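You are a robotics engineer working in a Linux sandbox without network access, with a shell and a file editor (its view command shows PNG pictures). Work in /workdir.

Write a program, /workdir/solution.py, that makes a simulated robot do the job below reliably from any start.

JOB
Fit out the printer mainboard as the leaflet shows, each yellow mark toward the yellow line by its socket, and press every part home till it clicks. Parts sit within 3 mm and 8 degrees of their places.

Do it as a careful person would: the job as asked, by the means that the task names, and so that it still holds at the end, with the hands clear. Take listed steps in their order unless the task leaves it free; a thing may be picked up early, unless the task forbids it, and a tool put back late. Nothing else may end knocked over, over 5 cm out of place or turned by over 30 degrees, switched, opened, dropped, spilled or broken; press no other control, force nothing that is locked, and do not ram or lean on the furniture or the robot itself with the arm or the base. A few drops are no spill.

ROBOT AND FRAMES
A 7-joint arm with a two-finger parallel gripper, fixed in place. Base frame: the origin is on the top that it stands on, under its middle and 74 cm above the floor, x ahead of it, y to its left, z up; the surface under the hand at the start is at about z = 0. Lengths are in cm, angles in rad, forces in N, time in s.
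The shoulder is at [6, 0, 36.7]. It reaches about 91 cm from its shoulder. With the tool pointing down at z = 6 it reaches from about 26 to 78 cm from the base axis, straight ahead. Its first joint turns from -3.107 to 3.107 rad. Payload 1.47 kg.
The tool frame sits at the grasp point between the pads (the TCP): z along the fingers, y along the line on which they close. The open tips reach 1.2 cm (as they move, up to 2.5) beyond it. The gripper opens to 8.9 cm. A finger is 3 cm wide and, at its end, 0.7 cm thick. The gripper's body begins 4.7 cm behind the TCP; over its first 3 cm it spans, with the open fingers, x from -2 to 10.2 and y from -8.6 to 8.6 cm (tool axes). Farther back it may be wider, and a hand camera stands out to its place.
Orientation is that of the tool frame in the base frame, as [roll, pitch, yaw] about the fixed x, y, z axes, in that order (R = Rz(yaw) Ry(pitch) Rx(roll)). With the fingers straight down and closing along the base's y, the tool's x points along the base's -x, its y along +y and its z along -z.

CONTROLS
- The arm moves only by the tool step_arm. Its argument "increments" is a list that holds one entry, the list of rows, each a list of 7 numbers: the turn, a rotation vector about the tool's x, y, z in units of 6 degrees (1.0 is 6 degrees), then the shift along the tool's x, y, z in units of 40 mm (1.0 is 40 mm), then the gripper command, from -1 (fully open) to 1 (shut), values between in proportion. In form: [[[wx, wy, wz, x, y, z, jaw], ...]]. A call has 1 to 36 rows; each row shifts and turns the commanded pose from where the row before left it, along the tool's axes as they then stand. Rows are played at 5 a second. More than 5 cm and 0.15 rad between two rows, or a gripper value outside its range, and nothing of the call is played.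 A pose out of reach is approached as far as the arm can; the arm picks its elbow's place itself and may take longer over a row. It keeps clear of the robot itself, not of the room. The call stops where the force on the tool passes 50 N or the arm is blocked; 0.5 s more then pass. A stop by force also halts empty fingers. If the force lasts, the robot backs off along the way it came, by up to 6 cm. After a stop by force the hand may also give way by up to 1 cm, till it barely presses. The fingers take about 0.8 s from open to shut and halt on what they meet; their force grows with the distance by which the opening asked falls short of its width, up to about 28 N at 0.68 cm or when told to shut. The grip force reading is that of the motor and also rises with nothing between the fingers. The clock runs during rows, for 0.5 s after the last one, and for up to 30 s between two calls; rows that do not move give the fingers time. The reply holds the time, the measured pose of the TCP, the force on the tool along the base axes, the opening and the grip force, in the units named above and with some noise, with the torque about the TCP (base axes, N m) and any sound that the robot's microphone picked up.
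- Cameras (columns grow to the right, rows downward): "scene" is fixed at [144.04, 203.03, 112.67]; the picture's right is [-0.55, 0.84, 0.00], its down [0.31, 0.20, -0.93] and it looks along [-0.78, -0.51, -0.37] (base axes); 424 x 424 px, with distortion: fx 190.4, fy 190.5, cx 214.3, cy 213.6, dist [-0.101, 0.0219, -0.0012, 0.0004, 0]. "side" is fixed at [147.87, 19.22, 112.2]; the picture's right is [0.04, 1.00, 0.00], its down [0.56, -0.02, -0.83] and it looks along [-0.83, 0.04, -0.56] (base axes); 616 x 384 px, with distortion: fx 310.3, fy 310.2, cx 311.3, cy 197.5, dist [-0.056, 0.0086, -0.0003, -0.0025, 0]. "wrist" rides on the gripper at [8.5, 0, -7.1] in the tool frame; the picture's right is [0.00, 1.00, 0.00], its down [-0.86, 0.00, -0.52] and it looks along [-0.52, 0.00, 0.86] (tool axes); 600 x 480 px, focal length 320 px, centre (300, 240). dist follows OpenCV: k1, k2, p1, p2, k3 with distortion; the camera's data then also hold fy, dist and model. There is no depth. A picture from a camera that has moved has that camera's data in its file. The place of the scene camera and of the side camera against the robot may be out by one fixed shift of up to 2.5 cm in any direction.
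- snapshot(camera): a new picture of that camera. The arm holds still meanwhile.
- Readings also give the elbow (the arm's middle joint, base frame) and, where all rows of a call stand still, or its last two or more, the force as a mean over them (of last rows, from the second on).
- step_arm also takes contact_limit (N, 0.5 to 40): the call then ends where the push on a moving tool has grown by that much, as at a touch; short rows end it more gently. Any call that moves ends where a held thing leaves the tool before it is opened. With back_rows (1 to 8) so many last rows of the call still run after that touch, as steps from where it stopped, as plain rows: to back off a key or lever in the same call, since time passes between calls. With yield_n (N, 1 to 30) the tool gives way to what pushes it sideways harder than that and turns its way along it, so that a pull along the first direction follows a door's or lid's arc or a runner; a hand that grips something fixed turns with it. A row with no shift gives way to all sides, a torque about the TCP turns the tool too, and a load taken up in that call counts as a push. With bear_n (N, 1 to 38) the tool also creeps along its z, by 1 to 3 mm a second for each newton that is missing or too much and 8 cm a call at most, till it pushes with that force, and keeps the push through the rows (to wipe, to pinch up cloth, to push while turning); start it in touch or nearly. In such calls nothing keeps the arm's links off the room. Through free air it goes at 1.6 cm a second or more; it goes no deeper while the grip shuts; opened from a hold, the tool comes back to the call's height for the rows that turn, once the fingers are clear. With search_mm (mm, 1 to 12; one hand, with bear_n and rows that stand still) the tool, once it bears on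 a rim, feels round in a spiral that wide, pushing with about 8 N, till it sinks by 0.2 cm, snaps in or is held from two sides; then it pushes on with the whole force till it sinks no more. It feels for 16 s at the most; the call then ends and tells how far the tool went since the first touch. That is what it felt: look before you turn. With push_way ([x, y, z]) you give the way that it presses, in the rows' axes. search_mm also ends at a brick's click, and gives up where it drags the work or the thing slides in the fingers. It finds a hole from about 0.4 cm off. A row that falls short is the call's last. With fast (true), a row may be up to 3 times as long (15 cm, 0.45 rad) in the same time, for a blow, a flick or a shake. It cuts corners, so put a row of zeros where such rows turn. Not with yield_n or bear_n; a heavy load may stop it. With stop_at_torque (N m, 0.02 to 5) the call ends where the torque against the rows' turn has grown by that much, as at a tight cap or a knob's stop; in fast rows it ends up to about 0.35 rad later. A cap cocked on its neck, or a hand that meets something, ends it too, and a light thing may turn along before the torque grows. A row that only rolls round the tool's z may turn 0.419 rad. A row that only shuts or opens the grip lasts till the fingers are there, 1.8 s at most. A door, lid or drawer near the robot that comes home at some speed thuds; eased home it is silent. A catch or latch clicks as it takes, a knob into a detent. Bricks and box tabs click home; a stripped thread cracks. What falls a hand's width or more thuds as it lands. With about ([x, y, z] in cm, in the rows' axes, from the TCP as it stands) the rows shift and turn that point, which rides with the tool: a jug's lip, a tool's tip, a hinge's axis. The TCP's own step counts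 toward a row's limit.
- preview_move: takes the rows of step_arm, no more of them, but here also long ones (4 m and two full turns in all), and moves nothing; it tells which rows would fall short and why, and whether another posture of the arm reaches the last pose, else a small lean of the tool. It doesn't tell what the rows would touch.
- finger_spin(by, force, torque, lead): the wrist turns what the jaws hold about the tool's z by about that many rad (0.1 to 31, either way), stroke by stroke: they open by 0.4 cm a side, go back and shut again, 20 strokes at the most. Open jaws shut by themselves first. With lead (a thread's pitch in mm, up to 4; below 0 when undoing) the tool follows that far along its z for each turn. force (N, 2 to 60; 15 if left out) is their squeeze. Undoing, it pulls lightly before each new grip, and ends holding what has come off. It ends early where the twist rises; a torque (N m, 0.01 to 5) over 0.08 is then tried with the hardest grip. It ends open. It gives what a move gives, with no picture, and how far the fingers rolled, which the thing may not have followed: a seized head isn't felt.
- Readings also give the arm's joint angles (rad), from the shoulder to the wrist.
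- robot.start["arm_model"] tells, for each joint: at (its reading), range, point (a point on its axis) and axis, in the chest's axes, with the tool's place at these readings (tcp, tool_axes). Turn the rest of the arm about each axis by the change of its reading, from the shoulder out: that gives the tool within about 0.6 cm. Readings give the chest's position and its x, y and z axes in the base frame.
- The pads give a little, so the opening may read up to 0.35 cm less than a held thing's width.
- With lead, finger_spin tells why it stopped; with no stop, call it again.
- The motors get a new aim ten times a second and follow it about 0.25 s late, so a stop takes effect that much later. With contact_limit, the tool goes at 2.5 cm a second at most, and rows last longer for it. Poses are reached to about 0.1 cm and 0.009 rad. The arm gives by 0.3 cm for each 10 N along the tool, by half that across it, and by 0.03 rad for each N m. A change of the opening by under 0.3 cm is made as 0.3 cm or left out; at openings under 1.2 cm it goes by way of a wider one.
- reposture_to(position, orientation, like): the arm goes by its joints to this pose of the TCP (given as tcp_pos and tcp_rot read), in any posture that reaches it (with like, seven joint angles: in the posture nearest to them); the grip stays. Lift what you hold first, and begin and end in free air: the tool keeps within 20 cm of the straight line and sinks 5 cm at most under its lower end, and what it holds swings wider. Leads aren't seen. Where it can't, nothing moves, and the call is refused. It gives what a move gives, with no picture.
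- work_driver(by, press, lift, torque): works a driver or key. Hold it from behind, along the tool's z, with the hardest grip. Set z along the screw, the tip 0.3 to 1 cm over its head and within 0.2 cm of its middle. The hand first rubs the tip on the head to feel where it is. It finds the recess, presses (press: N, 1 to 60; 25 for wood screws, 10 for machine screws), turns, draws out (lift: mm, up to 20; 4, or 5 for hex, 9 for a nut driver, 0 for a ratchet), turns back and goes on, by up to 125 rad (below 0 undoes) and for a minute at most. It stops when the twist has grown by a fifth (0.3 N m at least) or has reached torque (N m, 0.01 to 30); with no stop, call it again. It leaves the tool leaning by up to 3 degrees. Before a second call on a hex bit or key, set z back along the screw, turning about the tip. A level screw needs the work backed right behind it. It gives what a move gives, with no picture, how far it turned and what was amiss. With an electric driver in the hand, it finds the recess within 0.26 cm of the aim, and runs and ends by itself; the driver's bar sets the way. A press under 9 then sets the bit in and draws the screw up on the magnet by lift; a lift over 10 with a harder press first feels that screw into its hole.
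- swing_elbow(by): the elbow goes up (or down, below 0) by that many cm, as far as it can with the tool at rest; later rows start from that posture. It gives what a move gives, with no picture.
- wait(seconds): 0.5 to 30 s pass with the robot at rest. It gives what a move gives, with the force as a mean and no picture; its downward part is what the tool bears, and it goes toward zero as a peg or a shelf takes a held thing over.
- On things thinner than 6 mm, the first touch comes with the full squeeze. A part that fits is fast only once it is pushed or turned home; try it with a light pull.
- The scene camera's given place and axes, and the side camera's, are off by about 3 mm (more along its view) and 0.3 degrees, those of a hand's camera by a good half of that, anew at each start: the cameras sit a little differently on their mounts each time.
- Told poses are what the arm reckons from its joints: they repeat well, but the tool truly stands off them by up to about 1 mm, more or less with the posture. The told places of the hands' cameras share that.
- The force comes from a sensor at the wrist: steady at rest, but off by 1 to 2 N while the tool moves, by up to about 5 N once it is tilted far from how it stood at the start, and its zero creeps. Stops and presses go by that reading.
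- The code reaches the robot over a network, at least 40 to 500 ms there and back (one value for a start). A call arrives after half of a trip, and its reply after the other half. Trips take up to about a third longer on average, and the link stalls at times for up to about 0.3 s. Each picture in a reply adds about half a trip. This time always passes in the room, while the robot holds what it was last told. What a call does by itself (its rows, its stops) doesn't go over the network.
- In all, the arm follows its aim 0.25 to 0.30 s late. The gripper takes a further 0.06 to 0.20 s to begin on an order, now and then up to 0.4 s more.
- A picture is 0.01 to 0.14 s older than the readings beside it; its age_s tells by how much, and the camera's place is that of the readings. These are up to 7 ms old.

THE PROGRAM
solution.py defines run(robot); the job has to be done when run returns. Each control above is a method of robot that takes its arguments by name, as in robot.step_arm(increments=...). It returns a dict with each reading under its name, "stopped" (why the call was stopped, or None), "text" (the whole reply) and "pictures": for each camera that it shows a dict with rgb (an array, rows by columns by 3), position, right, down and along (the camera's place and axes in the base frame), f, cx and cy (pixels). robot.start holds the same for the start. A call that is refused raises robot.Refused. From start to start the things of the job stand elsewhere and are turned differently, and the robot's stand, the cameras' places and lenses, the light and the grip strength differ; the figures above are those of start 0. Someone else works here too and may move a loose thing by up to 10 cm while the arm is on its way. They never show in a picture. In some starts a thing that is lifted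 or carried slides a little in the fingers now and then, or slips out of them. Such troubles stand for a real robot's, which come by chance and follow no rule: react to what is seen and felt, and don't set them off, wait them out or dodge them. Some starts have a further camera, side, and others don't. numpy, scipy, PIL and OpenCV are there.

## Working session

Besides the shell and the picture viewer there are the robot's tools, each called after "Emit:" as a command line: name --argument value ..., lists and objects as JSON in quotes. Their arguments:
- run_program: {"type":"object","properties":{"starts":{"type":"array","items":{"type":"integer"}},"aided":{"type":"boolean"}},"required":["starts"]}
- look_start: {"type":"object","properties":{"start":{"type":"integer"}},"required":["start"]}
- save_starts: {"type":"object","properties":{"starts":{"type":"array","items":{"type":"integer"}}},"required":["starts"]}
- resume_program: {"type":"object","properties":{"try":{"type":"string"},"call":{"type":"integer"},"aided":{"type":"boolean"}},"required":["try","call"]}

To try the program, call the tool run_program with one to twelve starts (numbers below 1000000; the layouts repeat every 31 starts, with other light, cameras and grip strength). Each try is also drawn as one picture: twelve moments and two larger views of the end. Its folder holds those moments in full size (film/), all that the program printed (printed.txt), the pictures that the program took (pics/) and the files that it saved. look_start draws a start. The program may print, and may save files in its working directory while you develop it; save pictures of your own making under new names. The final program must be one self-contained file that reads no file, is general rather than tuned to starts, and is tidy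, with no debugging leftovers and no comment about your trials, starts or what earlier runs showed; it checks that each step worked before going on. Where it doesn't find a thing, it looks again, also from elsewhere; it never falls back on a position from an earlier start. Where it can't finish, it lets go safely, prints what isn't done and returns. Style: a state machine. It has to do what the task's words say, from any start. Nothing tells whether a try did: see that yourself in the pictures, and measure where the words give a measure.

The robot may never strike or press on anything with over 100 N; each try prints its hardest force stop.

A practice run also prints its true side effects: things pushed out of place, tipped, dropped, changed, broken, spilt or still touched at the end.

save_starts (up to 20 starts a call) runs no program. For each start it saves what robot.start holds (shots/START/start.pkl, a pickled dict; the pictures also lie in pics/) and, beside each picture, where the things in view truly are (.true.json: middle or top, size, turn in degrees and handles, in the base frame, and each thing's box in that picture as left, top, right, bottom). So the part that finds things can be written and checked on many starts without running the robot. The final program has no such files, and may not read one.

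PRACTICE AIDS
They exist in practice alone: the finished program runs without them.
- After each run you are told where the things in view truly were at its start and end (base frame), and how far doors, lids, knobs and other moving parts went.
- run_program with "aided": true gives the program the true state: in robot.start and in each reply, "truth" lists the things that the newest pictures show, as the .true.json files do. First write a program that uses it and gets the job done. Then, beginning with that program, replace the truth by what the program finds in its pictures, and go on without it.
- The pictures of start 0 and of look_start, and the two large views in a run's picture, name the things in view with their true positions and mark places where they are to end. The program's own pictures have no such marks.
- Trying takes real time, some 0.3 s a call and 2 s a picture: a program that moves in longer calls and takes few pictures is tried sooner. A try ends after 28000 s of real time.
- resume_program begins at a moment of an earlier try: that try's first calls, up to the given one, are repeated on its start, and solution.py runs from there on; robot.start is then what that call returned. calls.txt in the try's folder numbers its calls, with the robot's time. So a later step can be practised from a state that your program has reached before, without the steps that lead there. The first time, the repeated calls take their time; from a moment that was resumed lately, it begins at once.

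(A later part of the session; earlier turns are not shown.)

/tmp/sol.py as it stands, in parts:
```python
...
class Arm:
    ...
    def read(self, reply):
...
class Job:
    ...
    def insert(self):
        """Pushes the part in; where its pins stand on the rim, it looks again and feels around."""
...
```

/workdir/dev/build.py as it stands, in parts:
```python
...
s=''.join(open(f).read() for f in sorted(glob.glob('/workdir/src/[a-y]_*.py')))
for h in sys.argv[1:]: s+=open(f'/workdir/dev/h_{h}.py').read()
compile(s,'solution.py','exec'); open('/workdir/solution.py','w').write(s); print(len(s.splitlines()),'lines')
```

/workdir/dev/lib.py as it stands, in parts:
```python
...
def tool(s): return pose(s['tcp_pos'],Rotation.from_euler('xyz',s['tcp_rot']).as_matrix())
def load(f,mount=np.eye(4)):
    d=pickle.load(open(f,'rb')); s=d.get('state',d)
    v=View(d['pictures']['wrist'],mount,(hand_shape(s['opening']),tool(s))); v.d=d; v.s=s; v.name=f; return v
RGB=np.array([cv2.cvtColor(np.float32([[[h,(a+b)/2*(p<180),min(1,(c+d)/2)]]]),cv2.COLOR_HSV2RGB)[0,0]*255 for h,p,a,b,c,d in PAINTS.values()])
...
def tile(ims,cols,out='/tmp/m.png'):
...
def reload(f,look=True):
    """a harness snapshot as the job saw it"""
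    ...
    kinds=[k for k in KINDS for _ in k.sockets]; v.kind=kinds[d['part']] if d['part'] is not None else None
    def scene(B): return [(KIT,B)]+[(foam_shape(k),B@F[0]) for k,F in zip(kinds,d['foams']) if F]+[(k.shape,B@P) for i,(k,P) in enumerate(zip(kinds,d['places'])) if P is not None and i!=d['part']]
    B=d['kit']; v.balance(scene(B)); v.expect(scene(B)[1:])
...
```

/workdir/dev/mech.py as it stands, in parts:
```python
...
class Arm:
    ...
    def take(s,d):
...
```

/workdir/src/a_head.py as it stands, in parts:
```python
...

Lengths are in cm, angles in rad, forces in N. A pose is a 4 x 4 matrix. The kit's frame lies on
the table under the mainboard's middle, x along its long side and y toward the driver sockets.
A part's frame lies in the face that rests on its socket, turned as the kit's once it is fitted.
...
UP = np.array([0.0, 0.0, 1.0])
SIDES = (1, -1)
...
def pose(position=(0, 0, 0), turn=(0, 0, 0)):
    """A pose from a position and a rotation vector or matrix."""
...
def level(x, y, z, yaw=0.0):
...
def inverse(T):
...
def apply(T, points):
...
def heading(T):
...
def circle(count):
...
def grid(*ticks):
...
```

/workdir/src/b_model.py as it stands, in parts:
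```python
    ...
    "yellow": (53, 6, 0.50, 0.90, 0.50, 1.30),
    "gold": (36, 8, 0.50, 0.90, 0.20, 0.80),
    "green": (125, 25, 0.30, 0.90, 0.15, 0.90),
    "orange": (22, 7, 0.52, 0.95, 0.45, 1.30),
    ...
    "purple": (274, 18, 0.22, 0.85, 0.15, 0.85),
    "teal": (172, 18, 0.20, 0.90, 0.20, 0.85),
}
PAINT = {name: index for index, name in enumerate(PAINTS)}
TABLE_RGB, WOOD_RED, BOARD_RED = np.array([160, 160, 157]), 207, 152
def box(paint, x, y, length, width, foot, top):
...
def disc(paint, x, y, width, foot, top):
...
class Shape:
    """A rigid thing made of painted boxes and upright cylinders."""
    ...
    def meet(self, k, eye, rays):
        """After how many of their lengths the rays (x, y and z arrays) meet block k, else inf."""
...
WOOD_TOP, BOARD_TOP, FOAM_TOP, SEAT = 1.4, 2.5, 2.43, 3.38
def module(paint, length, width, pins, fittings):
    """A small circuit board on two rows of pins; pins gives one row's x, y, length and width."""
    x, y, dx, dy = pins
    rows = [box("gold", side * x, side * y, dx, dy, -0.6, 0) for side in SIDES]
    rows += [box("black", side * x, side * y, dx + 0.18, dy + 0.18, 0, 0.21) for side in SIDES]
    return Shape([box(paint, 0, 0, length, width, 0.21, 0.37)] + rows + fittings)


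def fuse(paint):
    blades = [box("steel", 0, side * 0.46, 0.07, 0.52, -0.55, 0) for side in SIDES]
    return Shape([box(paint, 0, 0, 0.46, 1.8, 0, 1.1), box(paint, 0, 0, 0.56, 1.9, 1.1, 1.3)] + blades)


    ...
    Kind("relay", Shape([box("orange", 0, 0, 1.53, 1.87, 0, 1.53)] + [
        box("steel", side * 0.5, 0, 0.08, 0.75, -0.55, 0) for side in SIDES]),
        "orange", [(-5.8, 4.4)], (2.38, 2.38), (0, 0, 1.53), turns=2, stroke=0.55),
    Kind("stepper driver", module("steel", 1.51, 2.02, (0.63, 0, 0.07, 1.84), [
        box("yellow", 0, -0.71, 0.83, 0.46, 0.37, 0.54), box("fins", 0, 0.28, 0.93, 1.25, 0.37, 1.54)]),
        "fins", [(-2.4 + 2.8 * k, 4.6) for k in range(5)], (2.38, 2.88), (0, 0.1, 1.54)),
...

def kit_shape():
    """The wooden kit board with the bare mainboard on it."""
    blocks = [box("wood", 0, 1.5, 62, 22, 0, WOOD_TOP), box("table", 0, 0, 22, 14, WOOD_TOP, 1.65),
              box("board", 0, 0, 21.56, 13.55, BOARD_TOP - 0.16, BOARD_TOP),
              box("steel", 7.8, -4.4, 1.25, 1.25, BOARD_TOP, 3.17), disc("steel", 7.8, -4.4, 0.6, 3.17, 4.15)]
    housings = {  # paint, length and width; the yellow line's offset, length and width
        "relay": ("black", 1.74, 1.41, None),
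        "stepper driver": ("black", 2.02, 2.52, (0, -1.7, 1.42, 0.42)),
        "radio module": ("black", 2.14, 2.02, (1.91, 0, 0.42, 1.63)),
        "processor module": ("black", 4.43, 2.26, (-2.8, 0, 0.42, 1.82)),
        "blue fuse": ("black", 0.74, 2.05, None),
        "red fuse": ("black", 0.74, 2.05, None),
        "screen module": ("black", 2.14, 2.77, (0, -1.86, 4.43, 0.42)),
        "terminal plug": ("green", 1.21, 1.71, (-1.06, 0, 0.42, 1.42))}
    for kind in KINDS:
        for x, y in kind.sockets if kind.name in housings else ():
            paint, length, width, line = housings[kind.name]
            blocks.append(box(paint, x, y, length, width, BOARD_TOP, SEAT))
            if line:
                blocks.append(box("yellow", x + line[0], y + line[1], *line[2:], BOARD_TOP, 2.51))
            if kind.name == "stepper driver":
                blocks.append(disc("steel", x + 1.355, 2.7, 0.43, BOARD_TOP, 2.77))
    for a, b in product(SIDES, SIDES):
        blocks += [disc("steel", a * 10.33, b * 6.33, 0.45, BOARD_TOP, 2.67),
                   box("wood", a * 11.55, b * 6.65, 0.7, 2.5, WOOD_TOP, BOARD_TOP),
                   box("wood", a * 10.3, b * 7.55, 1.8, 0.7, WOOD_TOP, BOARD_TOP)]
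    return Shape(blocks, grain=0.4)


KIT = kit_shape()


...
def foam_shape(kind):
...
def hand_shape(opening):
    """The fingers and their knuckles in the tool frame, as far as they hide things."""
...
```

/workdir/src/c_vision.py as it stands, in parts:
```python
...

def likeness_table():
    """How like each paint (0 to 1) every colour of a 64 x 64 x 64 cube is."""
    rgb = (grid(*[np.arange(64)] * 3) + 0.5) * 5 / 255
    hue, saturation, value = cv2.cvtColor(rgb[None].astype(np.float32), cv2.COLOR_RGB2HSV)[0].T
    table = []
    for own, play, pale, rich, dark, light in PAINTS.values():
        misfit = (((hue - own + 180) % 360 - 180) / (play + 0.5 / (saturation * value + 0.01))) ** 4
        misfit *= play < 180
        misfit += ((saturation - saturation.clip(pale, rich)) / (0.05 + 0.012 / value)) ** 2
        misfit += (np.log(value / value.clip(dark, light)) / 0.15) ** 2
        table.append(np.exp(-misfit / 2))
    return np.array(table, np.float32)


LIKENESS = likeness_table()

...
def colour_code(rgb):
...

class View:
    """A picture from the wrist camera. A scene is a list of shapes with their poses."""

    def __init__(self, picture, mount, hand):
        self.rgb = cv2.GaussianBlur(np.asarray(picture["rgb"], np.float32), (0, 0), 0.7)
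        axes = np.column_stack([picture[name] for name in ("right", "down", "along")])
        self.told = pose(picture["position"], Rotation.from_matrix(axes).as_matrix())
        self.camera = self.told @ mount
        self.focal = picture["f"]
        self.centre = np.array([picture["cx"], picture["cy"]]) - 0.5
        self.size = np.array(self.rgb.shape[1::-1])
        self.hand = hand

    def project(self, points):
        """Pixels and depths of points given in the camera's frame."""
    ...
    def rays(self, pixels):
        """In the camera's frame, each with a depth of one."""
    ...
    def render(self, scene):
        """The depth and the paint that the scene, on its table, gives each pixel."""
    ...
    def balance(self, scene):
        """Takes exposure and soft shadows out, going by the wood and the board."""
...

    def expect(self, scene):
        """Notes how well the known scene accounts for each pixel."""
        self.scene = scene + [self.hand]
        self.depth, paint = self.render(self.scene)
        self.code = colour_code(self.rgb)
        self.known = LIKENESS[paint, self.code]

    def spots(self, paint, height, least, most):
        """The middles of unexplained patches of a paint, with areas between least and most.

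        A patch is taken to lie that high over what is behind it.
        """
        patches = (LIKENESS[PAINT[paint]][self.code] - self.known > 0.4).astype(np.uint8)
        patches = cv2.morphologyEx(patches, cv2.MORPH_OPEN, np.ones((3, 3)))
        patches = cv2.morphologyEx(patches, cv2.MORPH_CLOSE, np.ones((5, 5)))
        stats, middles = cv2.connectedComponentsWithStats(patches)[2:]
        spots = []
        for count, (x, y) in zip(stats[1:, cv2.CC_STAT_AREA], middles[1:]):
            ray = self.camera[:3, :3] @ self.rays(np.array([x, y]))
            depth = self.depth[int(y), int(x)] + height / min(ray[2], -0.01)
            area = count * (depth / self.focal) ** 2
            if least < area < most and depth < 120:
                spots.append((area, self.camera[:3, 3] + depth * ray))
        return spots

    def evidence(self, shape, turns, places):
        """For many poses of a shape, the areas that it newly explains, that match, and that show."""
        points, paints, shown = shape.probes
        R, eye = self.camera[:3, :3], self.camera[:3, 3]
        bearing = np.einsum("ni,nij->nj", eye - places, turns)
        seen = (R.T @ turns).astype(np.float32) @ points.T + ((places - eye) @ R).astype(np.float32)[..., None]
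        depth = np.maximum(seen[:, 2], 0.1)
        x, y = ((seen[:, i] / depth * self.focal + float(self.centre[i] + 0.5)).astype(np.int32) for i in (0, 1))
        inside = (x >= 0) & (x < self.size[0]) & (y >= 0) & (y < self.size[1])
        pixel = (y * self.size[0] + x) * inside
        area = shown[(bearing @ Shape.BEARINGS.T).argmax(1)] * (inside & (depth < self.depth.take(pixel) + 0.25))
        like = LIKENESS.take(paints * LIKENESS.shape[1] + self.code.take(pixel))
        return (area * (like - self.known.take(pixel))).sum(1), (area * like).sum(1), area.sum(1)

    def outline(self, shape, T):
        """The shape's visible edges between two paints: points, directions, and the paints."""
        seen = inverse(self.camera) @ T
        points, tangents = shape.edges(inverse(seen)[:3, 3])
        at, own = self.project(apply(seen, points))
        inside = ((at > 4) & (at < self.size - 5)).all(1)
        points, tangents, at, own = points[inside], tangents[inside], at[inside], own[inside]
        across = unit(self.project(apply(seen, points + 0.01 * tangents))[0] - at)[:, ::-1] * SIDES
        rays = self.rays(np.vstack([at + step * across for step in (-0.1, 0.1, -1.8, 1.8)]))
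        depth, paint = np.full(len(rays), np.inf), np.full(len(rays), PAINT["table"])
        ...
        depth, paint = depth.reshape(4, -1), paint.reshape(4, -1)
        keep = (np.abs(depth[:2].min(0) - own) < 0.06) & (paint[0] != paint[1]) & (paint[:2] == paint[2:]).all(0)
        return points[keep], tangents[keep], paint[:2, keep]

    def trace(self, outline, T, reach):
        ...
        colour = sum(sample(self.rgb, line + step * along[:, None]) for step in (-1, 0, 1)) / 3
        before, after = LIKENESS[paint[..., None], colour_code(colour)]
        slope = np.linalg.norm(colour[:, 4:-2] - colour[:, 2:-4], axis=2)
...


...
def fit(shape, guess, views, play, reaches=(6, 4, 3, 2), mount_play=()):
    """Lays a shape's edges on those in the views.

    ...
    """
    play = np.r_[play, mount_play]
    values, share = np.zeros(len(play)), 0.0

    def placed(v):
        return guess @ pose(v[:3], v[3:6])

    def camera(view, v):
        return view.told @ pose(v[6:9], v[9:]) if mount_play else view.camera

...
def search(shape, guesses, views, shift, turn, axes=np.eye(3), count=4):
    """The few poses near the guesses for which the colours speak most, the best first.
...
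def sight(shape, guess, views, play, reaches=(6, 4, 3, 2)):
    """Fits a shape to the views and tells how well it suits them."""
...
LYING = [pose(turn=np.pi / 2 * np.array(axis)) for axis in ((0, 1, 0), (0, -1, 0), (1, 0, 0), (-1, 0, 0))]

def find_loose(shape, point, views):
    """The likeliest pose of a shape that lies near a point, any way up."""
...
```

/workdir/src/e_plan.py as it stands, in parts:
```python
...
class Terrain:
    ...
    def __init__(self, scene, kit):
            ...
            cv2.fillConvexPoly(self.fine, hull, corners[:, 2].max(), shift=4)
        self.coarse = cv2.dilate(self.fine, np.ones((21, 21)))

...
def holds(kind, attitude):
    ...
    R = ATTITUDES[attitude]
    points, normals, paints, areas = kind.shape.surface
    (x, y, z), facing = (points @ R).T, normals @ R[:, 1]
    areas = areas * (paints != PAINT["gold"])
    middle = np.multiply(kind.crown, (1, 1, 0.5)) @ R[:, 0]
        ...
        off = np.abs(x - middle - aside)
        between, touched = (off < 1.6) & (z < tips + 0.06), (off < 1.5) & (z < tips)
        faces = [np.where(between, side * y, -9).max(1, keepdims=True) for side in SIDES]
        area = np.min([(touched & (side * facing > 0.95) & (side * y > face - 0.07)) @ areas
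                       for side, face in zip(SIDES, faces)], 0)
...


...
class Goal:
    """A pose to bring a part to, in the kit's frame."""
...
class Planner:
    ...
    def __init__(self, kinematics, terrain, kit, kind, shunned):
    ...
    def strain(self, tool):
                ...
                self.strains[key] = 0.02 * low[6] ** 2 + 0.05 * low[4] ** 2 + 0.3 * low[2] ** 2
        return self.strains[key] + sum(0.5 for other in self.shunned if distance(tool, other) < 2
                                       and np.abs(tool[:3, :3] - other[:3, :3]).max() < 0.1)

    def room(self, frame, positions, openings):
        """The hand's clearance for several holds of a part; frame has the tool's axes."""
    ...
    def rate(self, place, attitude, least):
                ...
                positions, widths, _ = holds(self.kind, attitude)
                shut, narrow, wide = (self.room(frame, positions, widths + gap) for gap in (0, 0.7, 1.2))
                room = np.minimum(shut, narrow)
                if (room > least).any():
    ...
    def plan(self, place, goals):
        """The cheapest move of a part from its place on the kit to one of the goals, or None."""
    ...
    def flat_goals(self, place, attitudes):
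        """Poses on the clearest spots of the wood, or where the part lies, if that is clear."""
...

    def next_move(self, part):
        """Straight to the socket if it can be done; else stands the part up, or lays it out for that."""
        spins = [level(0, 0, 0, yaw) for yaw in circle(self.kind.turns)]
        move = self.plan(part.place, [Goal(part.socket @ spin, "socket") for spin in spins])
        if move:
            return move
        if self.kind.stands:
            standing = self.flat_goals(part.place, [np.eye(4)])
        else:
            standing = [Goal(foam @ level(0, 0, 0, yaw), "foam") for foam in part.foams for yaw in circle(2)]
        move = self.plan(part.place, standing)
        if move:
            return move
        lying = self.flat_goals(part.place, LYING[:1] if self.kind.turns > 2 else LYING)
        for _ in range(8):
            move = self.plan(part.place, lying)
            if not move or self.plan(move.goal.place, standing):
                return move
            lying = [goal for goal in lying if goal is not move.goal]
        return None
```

View /tmp/m.png

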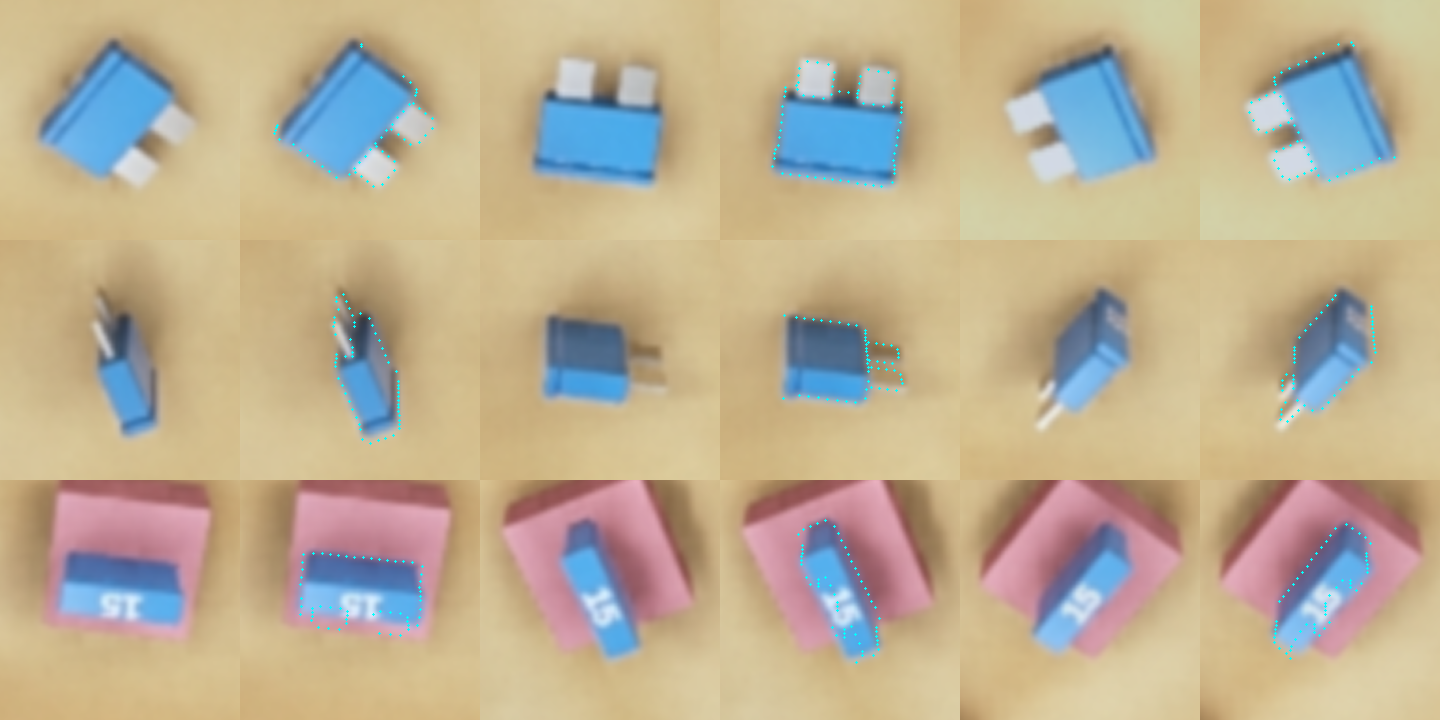

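```bash
cd /workdir && cp -r src /tmp/src010 && cat > /tmp/ed.py <<'E'
def edit(f,*pairs):
    p='/workdir/'+f; s=open(p).read()
    for a,b in zip(pairs[::2],pairs[1::2]):
        assert s.count(a)==1,(f,s.count(a),a)
        s=s.replace(a,b)
    open(p,'w').write(s)
def between(f,a,b,new):
    p='/workdir/'+f; s=open(p).read(); assert s.count(a)==1,(s.count(a),a); i=s.index(a); j=s.index(b,i+1) if b else len(s)
    open(p,'w').write(s[:i]+new+s[j:])
E
cp /tmp/ed.py dev/ed.py; cat > /tmp/e1.py <<'E'
import sys; sys.path.insert(0,'/workdir/dev')
from ed import *
edit('src/a_head.py',"""The kit's frame lies on
the table under the mainboard's middle, x along its long side and y toward the driver sockets.""","""The kit's frame lies on
the table under the middle of the mainboard's bay, x along the tray and y toward the driver sockets.""")
edit('src/b_model.py',
'''    "gold": (36, 8, 0.50, 0.90, 0.20, 0.80),
''','''    "brass": (44, 9, 0.52, 0.80, 0.30, 1.00),
''',
'''    "teal": (172, 18, 0.20, 0.90, 0.20, 0.85),
''','''    "teal": (172, 18, 0.20, 0.90, 0.20, 0.85),
    "mixed": (0, 180, 0.00, 1.00, 0.00, 1.30),      # fine pins and lettering, which tell nothing
''',
'areas = areas * (paints != PAINT["gold"])','areas = areas * (paints != PAINT["mixed"])',
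'rows = [box("gold",','rows = [box("mixed",',
'''    return Shape([box(paint, 0, 0, 0.46, 1.8, 0, 1.1), box(paint, 0, 0, 0.56, 1.9, 1.1, 1.3)] + blades)''',
'''    return Shape([box(paint, 0, 0, 0.46, 1.8, 0, 1.08), box(paint, 0, 0, 0.56, 1.88, 1.08, 1.28),
                  box("mixed", 0, 0, 0.4, 0.6, 1.28, 1.29)] + blades)''',
'''        box("steel", side * 0.5, 0, 0.08, 0.75, -0.55, 0) for side in SIDES]),''',
'''        box("brass", a * 0.5, b * 0.25, 0.08, 0.28, -0.55, 0) for a, b in product(SIDES, SIDES)]),''',
'''def kit_shape():
    """The wooden kit board with the bare mainboard on it."""
    blocks = [box("wood", 0, 1.5, 62, 22, 0, WOOD_TOP), box("table", 0, 0, 22, 14, WOOD_TOP, 1.65),
''','''def mainboard_shape():
    blocks = [box("table", 0, 0, 22, 14, WOOD_TOP, 1.65),
''',
'''    for a, b in product(SIDES, SIDES):
        blocks += [disc("steel", a * 10.33, b * 6.33, 0.45, BOARD_TOP, 2.67),
                   box("wood", a * 11.55, b * 6.65, 0.7, 2.5, WOOD_TOP, BOARD_TOP),
                   box("wood", a * 10.3, b * 7.55, 1.8, 0.7, WOOD_TOP, BOARD_TOP)]
    return Shape(blocks, grain=0.4)


KIT = kit_shape()
''','''    screws = [disc("steel", a * 10.33, b * 6.33, 0.45, BOARD_TOP, 2.67) for a, b in product(SIDES, SIDES)]
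    return Shape(blocks + screws, grain=0.4)


# The mainboard lies with some play between corner blocks on the tray.
MAINBOARD = mainboard_shape()
TRAY = Shape([box("wood", 0, 1.5, 62, 22, 0, WOOD_TOP)] + [
    box("wood", a * x, b * y, length, width, WOOD_TOP, BOARD_TOP) for a, b in product(SIDES, SIDES)
    for x, y, length, width in ((11.55, 6.65, 0.7, 2.5), (10.3, 7.55, 1.8, 0.7))], grain=0.4)
KIT = Shape(TRAY.blocks + MAINBOARD.blocks, grain=0.4)
''')
edit('src/c_vision.py',
'''class View:''','''def camera_pose(picture):
    axes = np.column_stack([picture[name] for name in ("right", "down", "along")])
    return pose(picture["position"], Rotation.from_matrix(axes).as_matrix())


class View:''',
'''    def __init__(self, picture, mount, hand):''','''    def __init__(self, picture, tool, mount, opening):''',
'''        axes = np.column_stack([picture[name] for name in ("right", "down", "along")])
        self.told = pose(picture["position"], Rotation.from_matrix(axes).as_matrix())
        self.camera = self.told @ mount
''','''        self.tool, self.camera, self.hand = tool, tool @ mount, (hand_shape(opening), tool)
''',
'''        self.hand = hand
''','',
'''        keep = (np.abs(depth[:2].min(0) - own) < 0.06) & (paint[0] != paint[1]) & (paint[:2] == paint[2:]).all(0)
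''','''        keep = (np.abs(depth[:2].min(0) - own) < 0.06) & (paint[0] != paint[1])
        keep &= ((paint[:2] == paint[2:]) & (paint[:2] != PAINT["mixed"])).all(0)
''',
'''    values, share = np.zeros(len(play)), 0.0
''','''    values, share = np.zeros(len(play)), 0.0
    cameras = {view: view.camera for view in views}
''',
'view.told @ pose(v[6:9]','cameras[view] @ pose(v[6:9]')
between('src/c_vision.py','def find_loose(',None,'''def settled(shape, T):
    """The pose turned about the shape's centre till its steepest axis is upright, and that axis."""
    k = np.abs(T[2, :3]).argmax()
    turn = Rotation.align_vectors(UP * np.sign(T[2, k]), T[:3, k])[0].as_matrix()
    return pose(apply(T, shape.centre), turn @ T[:3, :3]) @ pose(-shape.centre), k


def find_loose(shape, point, views, likely=()):
    """The likeliest pose of a shape that lies near a point, any way up; level poses are favoured."""
    faces = [np.eye(4), pose(turn=(np.pi, 0, 0))] + LYING
    turns = [level(0, 0, 0, yaw) @ face for yaw in circle(18) for face in faces]
    turns += [pose(turn=R) for R in Rotation.random(140, random_state=0).as_matrix()]
    for shift, turn in ((0.5, 0.15), (0.2, 0.25)):
        guesses = [pose(point) @ T @ pose(-shape.centre) for T in turns]
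        found = search(shape, guesses, views, shift, turn, count=6)
        point = apply(found[0], shape.centre)
    found += [T for T in likely if np.linalg.norm(apply(T, shape.centre) - point) < 0.8]
    free = [sight(shape, guess, views, (0.3, 0.3, 0.3, 0.2, 0.2, 0.2)) for guess in found]
    flat = [sight(shape, T, views, np.r_[0.2, 0.2, 0.2, 0.002 + 0.1 * np.eye(3)[k]], (4, 3, 2))
            for T, k in (settled(shape, seen.place) for seen in free)]
    free, flat = (max(sightings, key=lambda seen: seen.merit) for sightings in (free, flat))
    return flat if flat.merit > 0.92 * free.merit else free
''')
edit('src/e_plan.py',
'areas = areas * (paints != PAINT["gold"])','areas = areas * (points[:, 2] > -0.01)',
'points, normals, paints, areas = kind.shape.surface\n    (x, y, z)','points, normals, _, areas = kind.shape.surface\n    (x, y, z)',
'(off < 1.5) & (z < tips)','(off < 1.4) & (z < tips - 0.08)',
'side * facing > 0.95','side * facing > 0.985',
'''                shut, narrow, wide = (self.room(frame, positions, widths + gap) for gap in (0, 0.7, 1.2))
''','''                # The fingers are also tried shut too far, so that they pinch nothing else.
                shut, narrow, wide = (self.room(frame, positions, widths + gap) for gap in (-0.4, 0.7, 1.2))
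''',
'sum(0.5 for other','sum(1.0 for other')
between('src/e_plan.py','    def next_move(',None,'''    def next_move(self, part):
        """Straight to the socket if it can be done; else stands the part up, or lays it out for that."""
        move = self.plan(part.place, [Goal(part.socket, "socket")])
        if move:
            return move
        upright, sideways = [np.eye(4)], LYING
        if self.kind.turns > 2:
            # A round part may be let go aslant: it tips the rest of the way by itself.
            upright, sideways = ([pose(turn=(0, np.radians(angle), 0)) for angle in angles]
                                 for angles in ((0, 22.5), (90, 105)))
        if self.kind.stands:
            standing = self.flat_goals(part.place, upright)
        else:
            standing = [Goal(foam @ level(0, 0, 0, yaw), "foam") for foam in part.foams for yaw in circle(2)]
        move = self.plan(part.place, standing)
        if move:
            return move
        lying = self.flat_goals(part.place, sideways)
        for _ in range(8):
            move = self.plan(part.place, lying)
            if not move or self.plan(move.goal.place, standing):
                return move
            lying = [goal for goal in lying if goal is not move.goal]
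        return None

''')
edit('dev/lib.py',"""    v=View(d['pictures']['wrist'],mount,(hand_shape(s['opening']),tool(s))); v.d=d; v.s=s; v.name=f; return v""",
"""    T=tool(s); pic=d['pictures']['wrist']; r=[x for x in OLD if x in f]
    if r:
        dd,e=OLD[r[0]]; C=camera_pose(pic); T=pose(C[:3,3]-dd,pose(turn=-np.radians(e))[:3,:3]@C[:3,:3])@inverse(NOM); mount=NOM@mount
    v=View(pic,T,NOM if mount is None else mount,s['opening']); v.d=d; v.s=s; v.name=f; return v
_a=0.5431
NOM=pose((8.51,0,-7.05),np.array([[0,1,0],[-np.cos(_a),0,-np.sin(_a)],[-np.sin(_a),0,np.cos(_a)]]).T)
OLD={'010_start31':([-0.056,-0.028,-0.02],[-0.061,0.156,0.069]),'010_start36':([-0.089,0.029,-0.023],[0.042,0.071,-0.086]),'010_start59':([0.055,-0.053,-0.006],[0.102,0.012,-0.015])}""",
"def load(f,mount=np.eye(4)):","def load(f,mount=None):")
between('dev/lib.py',"    def scene(B):",None,"""    def things(B): return [(foam_shape(k),B@F[0]) for k,F in zip(kinds,d['foams']) if F]+[(k.shape,B@P) for i,(k,P) in enumerate(zip(kinds,d['places'])) if P is not None and i!=d['part']]
    B=d['kit']; M=B@d.get('board',np.eye(4)); rest=[(TRAY,B)]+things(B); v.balance(rest+[(MAINBOARD,M)]); v.expect(rest)
    if look and len(v.outline(MAINBOARD,M)[0])>25: M,v.edges=fit(MAINBOARD,level(*M[:2,3],0,heading(M)),[v],(0.2,0.2,0.04,0.001,0.001,0.01),(14,8,4,2))
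    v.expect(rest+[(MAINBOARD,M)]); v.kit=B; v.board=M; return v
""")
E
python3 /tmp/e1.py && cat > /tmp/t7.py <<'E'
import sys; sys.path.insert(0,'dev')
from lib import *
def scan(v,shape,T,shifts,way):
    P=[pose(s*way)@T for s in shifts]
    px=np.vstack([v.project(apply(inverse(v.camera)@Q,shape.corners.reshape(-1,3)))[0] for Q in (P[0],P[-1])])
    lo,hi=px.min(0).astype(int)-2,px.max(0).astype(int)+3
    pix=grid(np.arange(lo[0],hi[0]),np.arange(lo[1],hi[1]))
    depth,paint=v.render(v.scene)
    hand=cv2.dilate((v.render([v.hand])[1]==PAINT['black']).astype(np.uint8),np.ones((3,3)))
    x,y=pix.T; rays=v.rays(pix.astype(float)); col=np.sqrt(v.rgb[y,x]); E=[]; G=[]
    for Q in P:
        C=inverse(Q)@v.camera; R=np.ascontiguousarray((rays@C[:3,:3].T).T)+1e-12
        D=np.array([shape.meet(k,C[:3,3],R) for k in range(len(shape.paint))]); k=D.argmin(0); d=D.min(0); own=d<depth[y,x]
        face=np.abs((C[:3,3]+R.T*np.where(own,d,0)[:,None]-shape.middle[k])/shape.half[k]).argmax(1)
        own&=shape.paint[k]!=PAINT['mixed']
        lab=np.where(own,40+3*shape.paint[k]+face,paint[y,x]+20*hand[y,x])
        n=np.bincount(lab)+1e-6
        E.append(sum((c**2).sum()-(np.bincount(lab,c)**2/n).sum() for c in col.T))
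        like=np.max([LIKENESS[shape.paint[k],colour_code(v.rgb[y,x]*g)] for g in (1,1.6,2.5)],0)
        kn=np.max([LIKENESS[paint[y,x],colour_code(v.rgb[y,x]*g)] for g in (1,1.6)],0)
        G.append(((like-kn)*own).sum())
    return np.array(E),np.array(G)
S=np.arange(-1,1.01,.05)
for f in sorted(glob.glob('runs/010_*/s*_align.pkl')):
    v=reload(f); T=v.tool@v.d['held']; sh=v.kind.shape
    E,G=scan(v,sh,T,S,v.tool[:3,2]); i=E.argmin(); far=np.abs(S-S[i])>.24; j=G.argmax()
    closing=np.abs(v.d['held'][1,:3])>.7
    s=sight(sh,T,[v],np.r_[np.where(closing,.02,.1),.003,.003,.003],(6,4,2)); d=v.tool[:3,:3].T@(s.place-T)[:3,3]
    print(f[14:21],v.kind.name[:6],'var %.2f margin %.0f at0 %.0f'%(S[i],E[far].min()-E[i],E[20]-E[i]),'| col %.2f m %.0f'%(S[j],G[j]-G[np.abs(S-S[j])>.24].max()),'| edge %.2f y %.2f e%.2f'%(d[2]+1.1*d[0],d[1],s.edges))
E
python3 /tmp/t7.py
```

```text
31/s013 relay var 0.10 margin 5269 at0 1569 | col 0.10 m 310 | edge 0.15 y -0.00 e0.82
31/s016 steppe var 0.10 margin 7237 at0 1824 | col 0.05 m 225 | edge 0.06 y -0.00 e0.78
31/s019 steppe var -0.20 margin 5615 at0 3244 | col -0.05 m 194 | edge -0.05 y -0.00 e0.79
31/s025 steppe var -0.15 margin 3515 at0 1880 | col -0.15 m 193 | edge -0.09 y 0.00 e0.67
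31/s031 steppe var -0.15 margin 1643 at0 272 | col -0.15 m 193 | edge -0.10 y 0.00 e0.61
31/s036 steppe var -0.05 margin 7815 at0 65 | col -0.05 m 209 | edge -0.07 y 0.00 e0.67
31/s041 steppe var -0.05 margin 8497 at0 1675 | col -0.05 m 172 | edge -0.07 y -0.00 e0.94
31/s044 steppe var -0.05 margin 6664 at0 724 | col -0.10 m 232 | edge -0.11 y 0.00 e1.00
31/s047 radio  var 0.15 margin 3367 at0 1994 | col 0.10 m 168 | edge 0.08 y 0.00 e0.77
31/s054 radio  var 0.20 margin 4205 at0 2830 | col 0.15 m 291 | edge 0.16 y 0.00 e0.85
31/s057 proces var 0.05 margin 9891 at0 2205 | col 0.05 m 128 | edge 0.00 y -0.00 e0.65
31/s062 blue f var 0.10 margin 160 at0 2886 | col 0.10 m 78 | edge -0.00 y 0.00 e0.43
31/s081 blue f var 0.20 margin 5021 at0 5789 | col 0.10 m 181 | edge 0.10 y -0.00 e0.78
31/s090 blue f var -0.20 margin 8807 at0 5725 | col -0.05 m 37 | edge -0.04 y -0.00 e0.67
36/s013 relay var 0.05 margin 31318 at0 888 | col 0.00 m 217 | edge 0.04 y 0.00 e0.64
36/s016 steppe var 0.00 margin 21373 at0 0 | col -0.10 m 198 | edge -0.07 y 0.00 e1.00
36/s019 steppe var 0.05 margin 5600 at0 1934 | col -0.10 m 95 | edge 0.04 y 0.00 e0.71
36/s024 steppe var 0.10 margin 3420 at0 3633 | col 0.15 m 75 | edge 0.04 y 0.00 e0.72
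36/s027 steppe var -0.05 margin 4372 at0 553 | col -0.10 m 193 | edge -0.10 y 0.00 e0.56
36/s033 steppe var -0.65 margin 1404 at0 1681 | col 0.10 m 53 | edge -0.04 y -0.00 e0.56
36/s039 steppe var -0.10 margin 2981 at0 3917 | col 0.05 m 95 | edge -0.01 y -0.00 e0.96
36/s042 radio  var -0.15 margin 5892 at0 3160 | col -0.15 m 161 | edge -0.02 y 0.00 e0.38
36/s048 radio  var 0.00 margin 6809 at0 0 | col -0.05 m 200 | edge -0.00 y 0.00 e0.38
36/s051 proces var -0.20 margin 7695 at0 11931 | col -0.20 m 210 | edge -0.12 y -0.00 e0.42
36/s054 blue f var 0.90 margin 1273 at0 3597 | col -0.15 m 52 | edge -0.01 y -0.00 e0.00
36/s062 blue f var 0.05 margin 1155 at0 280 | col 0.10 m 81 | edge -0.00 y -0.00 e0.43
36/s069 blue f var 0.00 margin 845 at0 0 | col 0.05 m 73 | edge 0.01 y 0.00 e0.43
36/s073 red fu var -1.00 margin 196 at0 931 | col 0.20 m 43 | edge 0.01 y -0.00 e0.29
59/s013 relay var -0.10 margin 4511 at0 2558 | col 0.00 m 269 | edge 0.04 y 0.00 e0.79
59/s016 steppe var 0.10 margin 7006 at0 1819 | col 0.10 m 216 | edge 0.05 y -0.00 e1.00
59/s019 steppe var -0.30 margin 2159 at0 3337 | col -0.05 m 88 | edge -0.06 y 0.00 e0.91
59/s022 steppe var 0.00 margin 6100 at0 0 | col 0.00 m 169 | edge -0.03 y 0.00 e0.89
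59/s025 steppe var 0.00 margin 5027 at0 0 | col -0.10 m 155 | edge -0.07 y 0.00 e0.76
59/s030 steppe var -0.05 margin 8458 at0 5966 | col 0.10 m 23 | edge -0.03 y -0.00 e0.79
59/s037 steppe var 0.60 margin 10825 at0 41333 | col 0.85 m 177 | edge -0.03 y -0.00 e0.18
59/s041 radio  var 0.05 margin 1185 at0 68 | col 0.00 m 140 | edge 0.00 y -0.00 e0.83
```

```bash
cd /workdir && cat > /tmp/e2.py <<'E'
import sys; sys.path.insert(0,'/workdir/dev')
from ed import *
edit('src/b_model.py','''box("fins", 0, 0.28, 0.93, 1.25, 0.37, 1.54)]),''','''box("fins", 0, 0.28, 0.93, 1.25, 0.37, 0.64)] + [
        box("fins", 0, 0.28 + 0.285 * k, 0.93, 0.11, 0.64, 1.54) for k in range(-2, 3)]),''')
edit('src/e_plan.py','''        self.coarse = cv2.dilate''','''        self.fine = cv2.morphologyEx(self.fine, cv2.MORPH_CLOSE, np.ones((3, 3)))
        self.coarse = cv2.dilate''')
edit('src/c_vision.py',
'''def likeness_table():
    """How like each paint (0 to 1) every colour of a 64 x 64 x 64 cube is."""''',
'''def likeness_table(shade):
    """How like each paint (0 to 1) every colour of a 64 x 64 x 64 cube is, if shade may dim it."""''',
'value.clip(dark, light)','value.clip(shade * dark, light)',
'LIKENESS = likeness_table()','IN_LIGHT, IN_SHADE = likeness_table(1), likeness_table(0.4)',
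'''    def expect(self, scene):''','''    def expect(self, scene, likeness=IN_LIGHT):''',
'''        self.scene = scene + [self.hand]
''','''        self.scene, self.likeness = scene + [self.hand], likeness
''',
'self.known = LIKENESS[','self.known = likeness[',
'patches = (LIKENESS[','patches = (self.likeness[',
'like = LIKENESS.take(paints * LIKENESS.shape[1]','like = self.likeness.take(paints * self.likeness.shape[1]',
'before, after = LIKENESS[','before, after = self.likeness[')
E
python3 /tmp/e2.py && cat > /tmp/t7.py <<'E'
import sys; sys.path.insert(0,'dev')
from lib import *
S=np.arange(-1,1.01,.05)
for f in sorted(glob.glob('runs/010_*/s*_align.pkl')):
    v=reload(f); T=v.tool@v.d['held']; sh=v.kind.shape; v.expect(v.scene[:-1],IN_SHADE)
    g,m,a=v.evidence(sh,np.tile(T[:3,:3],(len(S),1,1)),T[:3,3]+S[:,None]*v.tool[:3,2]); j=g.argmax()
    closing=np.abs(v.d['held'][1,:3])>.7
    s=sight(sh,pose(S[j]*v.tool[:3,2])@T,[v],np.r_[np.where(closing,.01,.2),.003,.003,.003],(4,3,2)); d=v.tool[:3,:3].T@(s.place-T)[:3,3]
    print(f[14:21],v.kind.name[:6],'col %.2f g %.2f m %.2f at0 %.2f'%(S[j],g[j],g[j]-g[np.abs(S-S[j])>.24].max(),g[j]-g[20]),'| edge %.2f (%.2f %.2f) e%.2f c%.2f'%(d[2]+1.1*d[0],d[0],d[2],s.edges,s.colours))
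E
python3 /tmp/t7.py
```

```text
31/s013 relay col 0.10 g 3.49 m 0.47 at0 0.24 | edge 0.15 (0.02 0.13) e0.81 c0.85
31/s016 steppe col 0.10 g 1.75 m 0.43 at0 0.10 | edge 0.08 (-0.00 0.08) e0.83 c0.97
31/s019 steppe col -0.10 g 1.91 m 0.28 at0 0.19 | edge -0.08 (0.07 -0.15) e0.90 c0.88
31/s025 steppe col -0.10 g 1.74 m 0.26 at0 0.10 | edge -0.11 (-0.00 -0.11) e0.67 c0.98
31/s031 steppe col -0.10 g 1.70 m 0.23 at0 0.14 | edge -0.12 (-0.02 -0.09) e0.83 c0.93
31/s036 steppe col 0.00 g 1.64 m 0.35 at0 0.00 | edge -0.07 (-0.02 -0.05) e0.72 c0.95
31/s041 steppe col -0.10 g 1.90 m 0.21 at0 0.16 | edge -0.08 (0.03 -0.11) e0.92 c0.90
31/s044 steppe col -0.15 g 1.73 m 0.35 at0 0.19 | edge -0.12 (0.03 -0.15) e1.00 c0.93
31/s047 radio  col 0.15 g 0.81 m 0.25 at0 0.10 | edge 0.13 (-0.01 0.14) e0.93 c0.69
31/s054 radio  col 0.25 g 0.75 m 0.32 at0 0.38 | edge 0.19 (-0.00 0.19) e0.93 c0.67
31/s057 proces col -0.05 g 2.63 m 0.16 at0 0.08 | edge 0.01 (0.05 -0.05) e0.75 c0.83
31/s062 blue f col 0.10 g 0.51 m 0.18 at0 0.08 | edge 0.09 (-0.01 0.11) e0.57 c0.71
31/s081 blue f col 0.00 g 1.99 m 0.53 at0 0.00 | edge 0.13 (0.06 0.06) e0.95 c0.73
31/s090 blue f col -0.10 g -0.06 m 0.04 at0 0.08 | edge -0.09 (0.01 -0.09) e0.67 c0.20
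36/s013 relay col 0.00 g 2.85 m 0.30 at0 0.00 | edge 0.05 (0.01 0.04) e0.64 c0.72
36/s016 steppe col -0.15 g 0.99 m 0.29 at0 0.05 | edge -0.08 (0.02 -0.10) e1.00 c0.60
36/s019 steppe col 0.05 g 1.09 m 0.20 at0 0.03 | edge 0.05 (0.02 0.03) e0.71 c0.61
36/s024 steppe col 0.20 g 1.16 m 0.17 at0 0.23 | edge 0.17 (-0.01 0.18) e0.96 c0.66
36/s027 steppe col -0.15 g 1.79 m 0.42 at0 0.23 | edge -0.14 (0.02 -0.17) e0.78 c0.98
36/s033 steppe col -0.10 g 1.42 m 0.19 at0 0.07 | edge -0.06 (0.02 -0.08) e0.67 c0.85
36/s039 steppe col 0.20 g 1.25 m 0.13 at0 0.18 | edge 0.04 (-0.09 0.14) e0.65 c0.73
36/s042 radio  col -0.05 g 0.90 m 0.44 at0 0.14 | edge -0.10 (-0.03 -0.07) e0.96 c0.72
36/s048 radio  col -0.05 g 0.84 m 0.51 at0 0.14 | edge -0.06 (0.00 -0.06) e0.96 c0.67
36/s051 proces col -0.15 g 2.27 m 0.35 at0 0.15 | edge -0.17 (-0.00 -0.16) e0.52 c0.72
36/s054 blue f col -0.20 g 0.32 m 0.08 at0 0.05 | edge -0.10 (0.04 -0.15) e0.57 c0.59
36/s062 blue f col 0.00 g 0.65 m 0.08 at0 0.00 | edge 0.10 (0.04 0.05) e0.57 c0.84
36/s069 blue f col 0.00 g 0.65 m 0.08 at0 0.00 | edge 0.07 (0.02 0.04) e0.86 c0.85
36/s073 red fu col 0.45 g 0.14 m 0.03 at0 0.07 | edge 0.45 (0.00 0.45) e0.00 c0.54
59/s013 relay col 0.05 g 3.16 m 0.44 at0 0.02 | edge 0.04 (-0.01 0.06) e0.79 c0.79
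59/s016 steppe col 0.05 g 1.68 m 0.33 at0 0.12 | edge 0.07 (0.04 0.03) e1.00 c0.94
59/s019 steppe col 0.00 g 1.09 m 0.29 at0 0.00 | edge -0.04 (-0.02 -0.02) e0.94 c0.80
59/s022 steppe col -0.10 g 1.61 m 0.23 at0 0.03 | edge -0.04 (0.03 -0.07) e0.94 c0.96
59/s025 steppe col -0.10 g 1.68 m 0.32 at0 0.08 | edge -0.09 (0.02 -0.11) e0.76 c0.96
59/s030 steppe col 0.00 g 0.93 m 0.22 at0 0.00 | edge 0.01 (0.01 0.01) e0.88 c0.68
59/s037 steppe col 0.85 g 2.06 m 0.40 at0 1.12 | edge 0.83 (-0.01 0.84) e0.54 c0.81
59/s041 radio  col 0.10 g 1.33 m 0.25 at0 0.10 | edge 0.01 (-0.02 0.04) e0.89 c0.80
```

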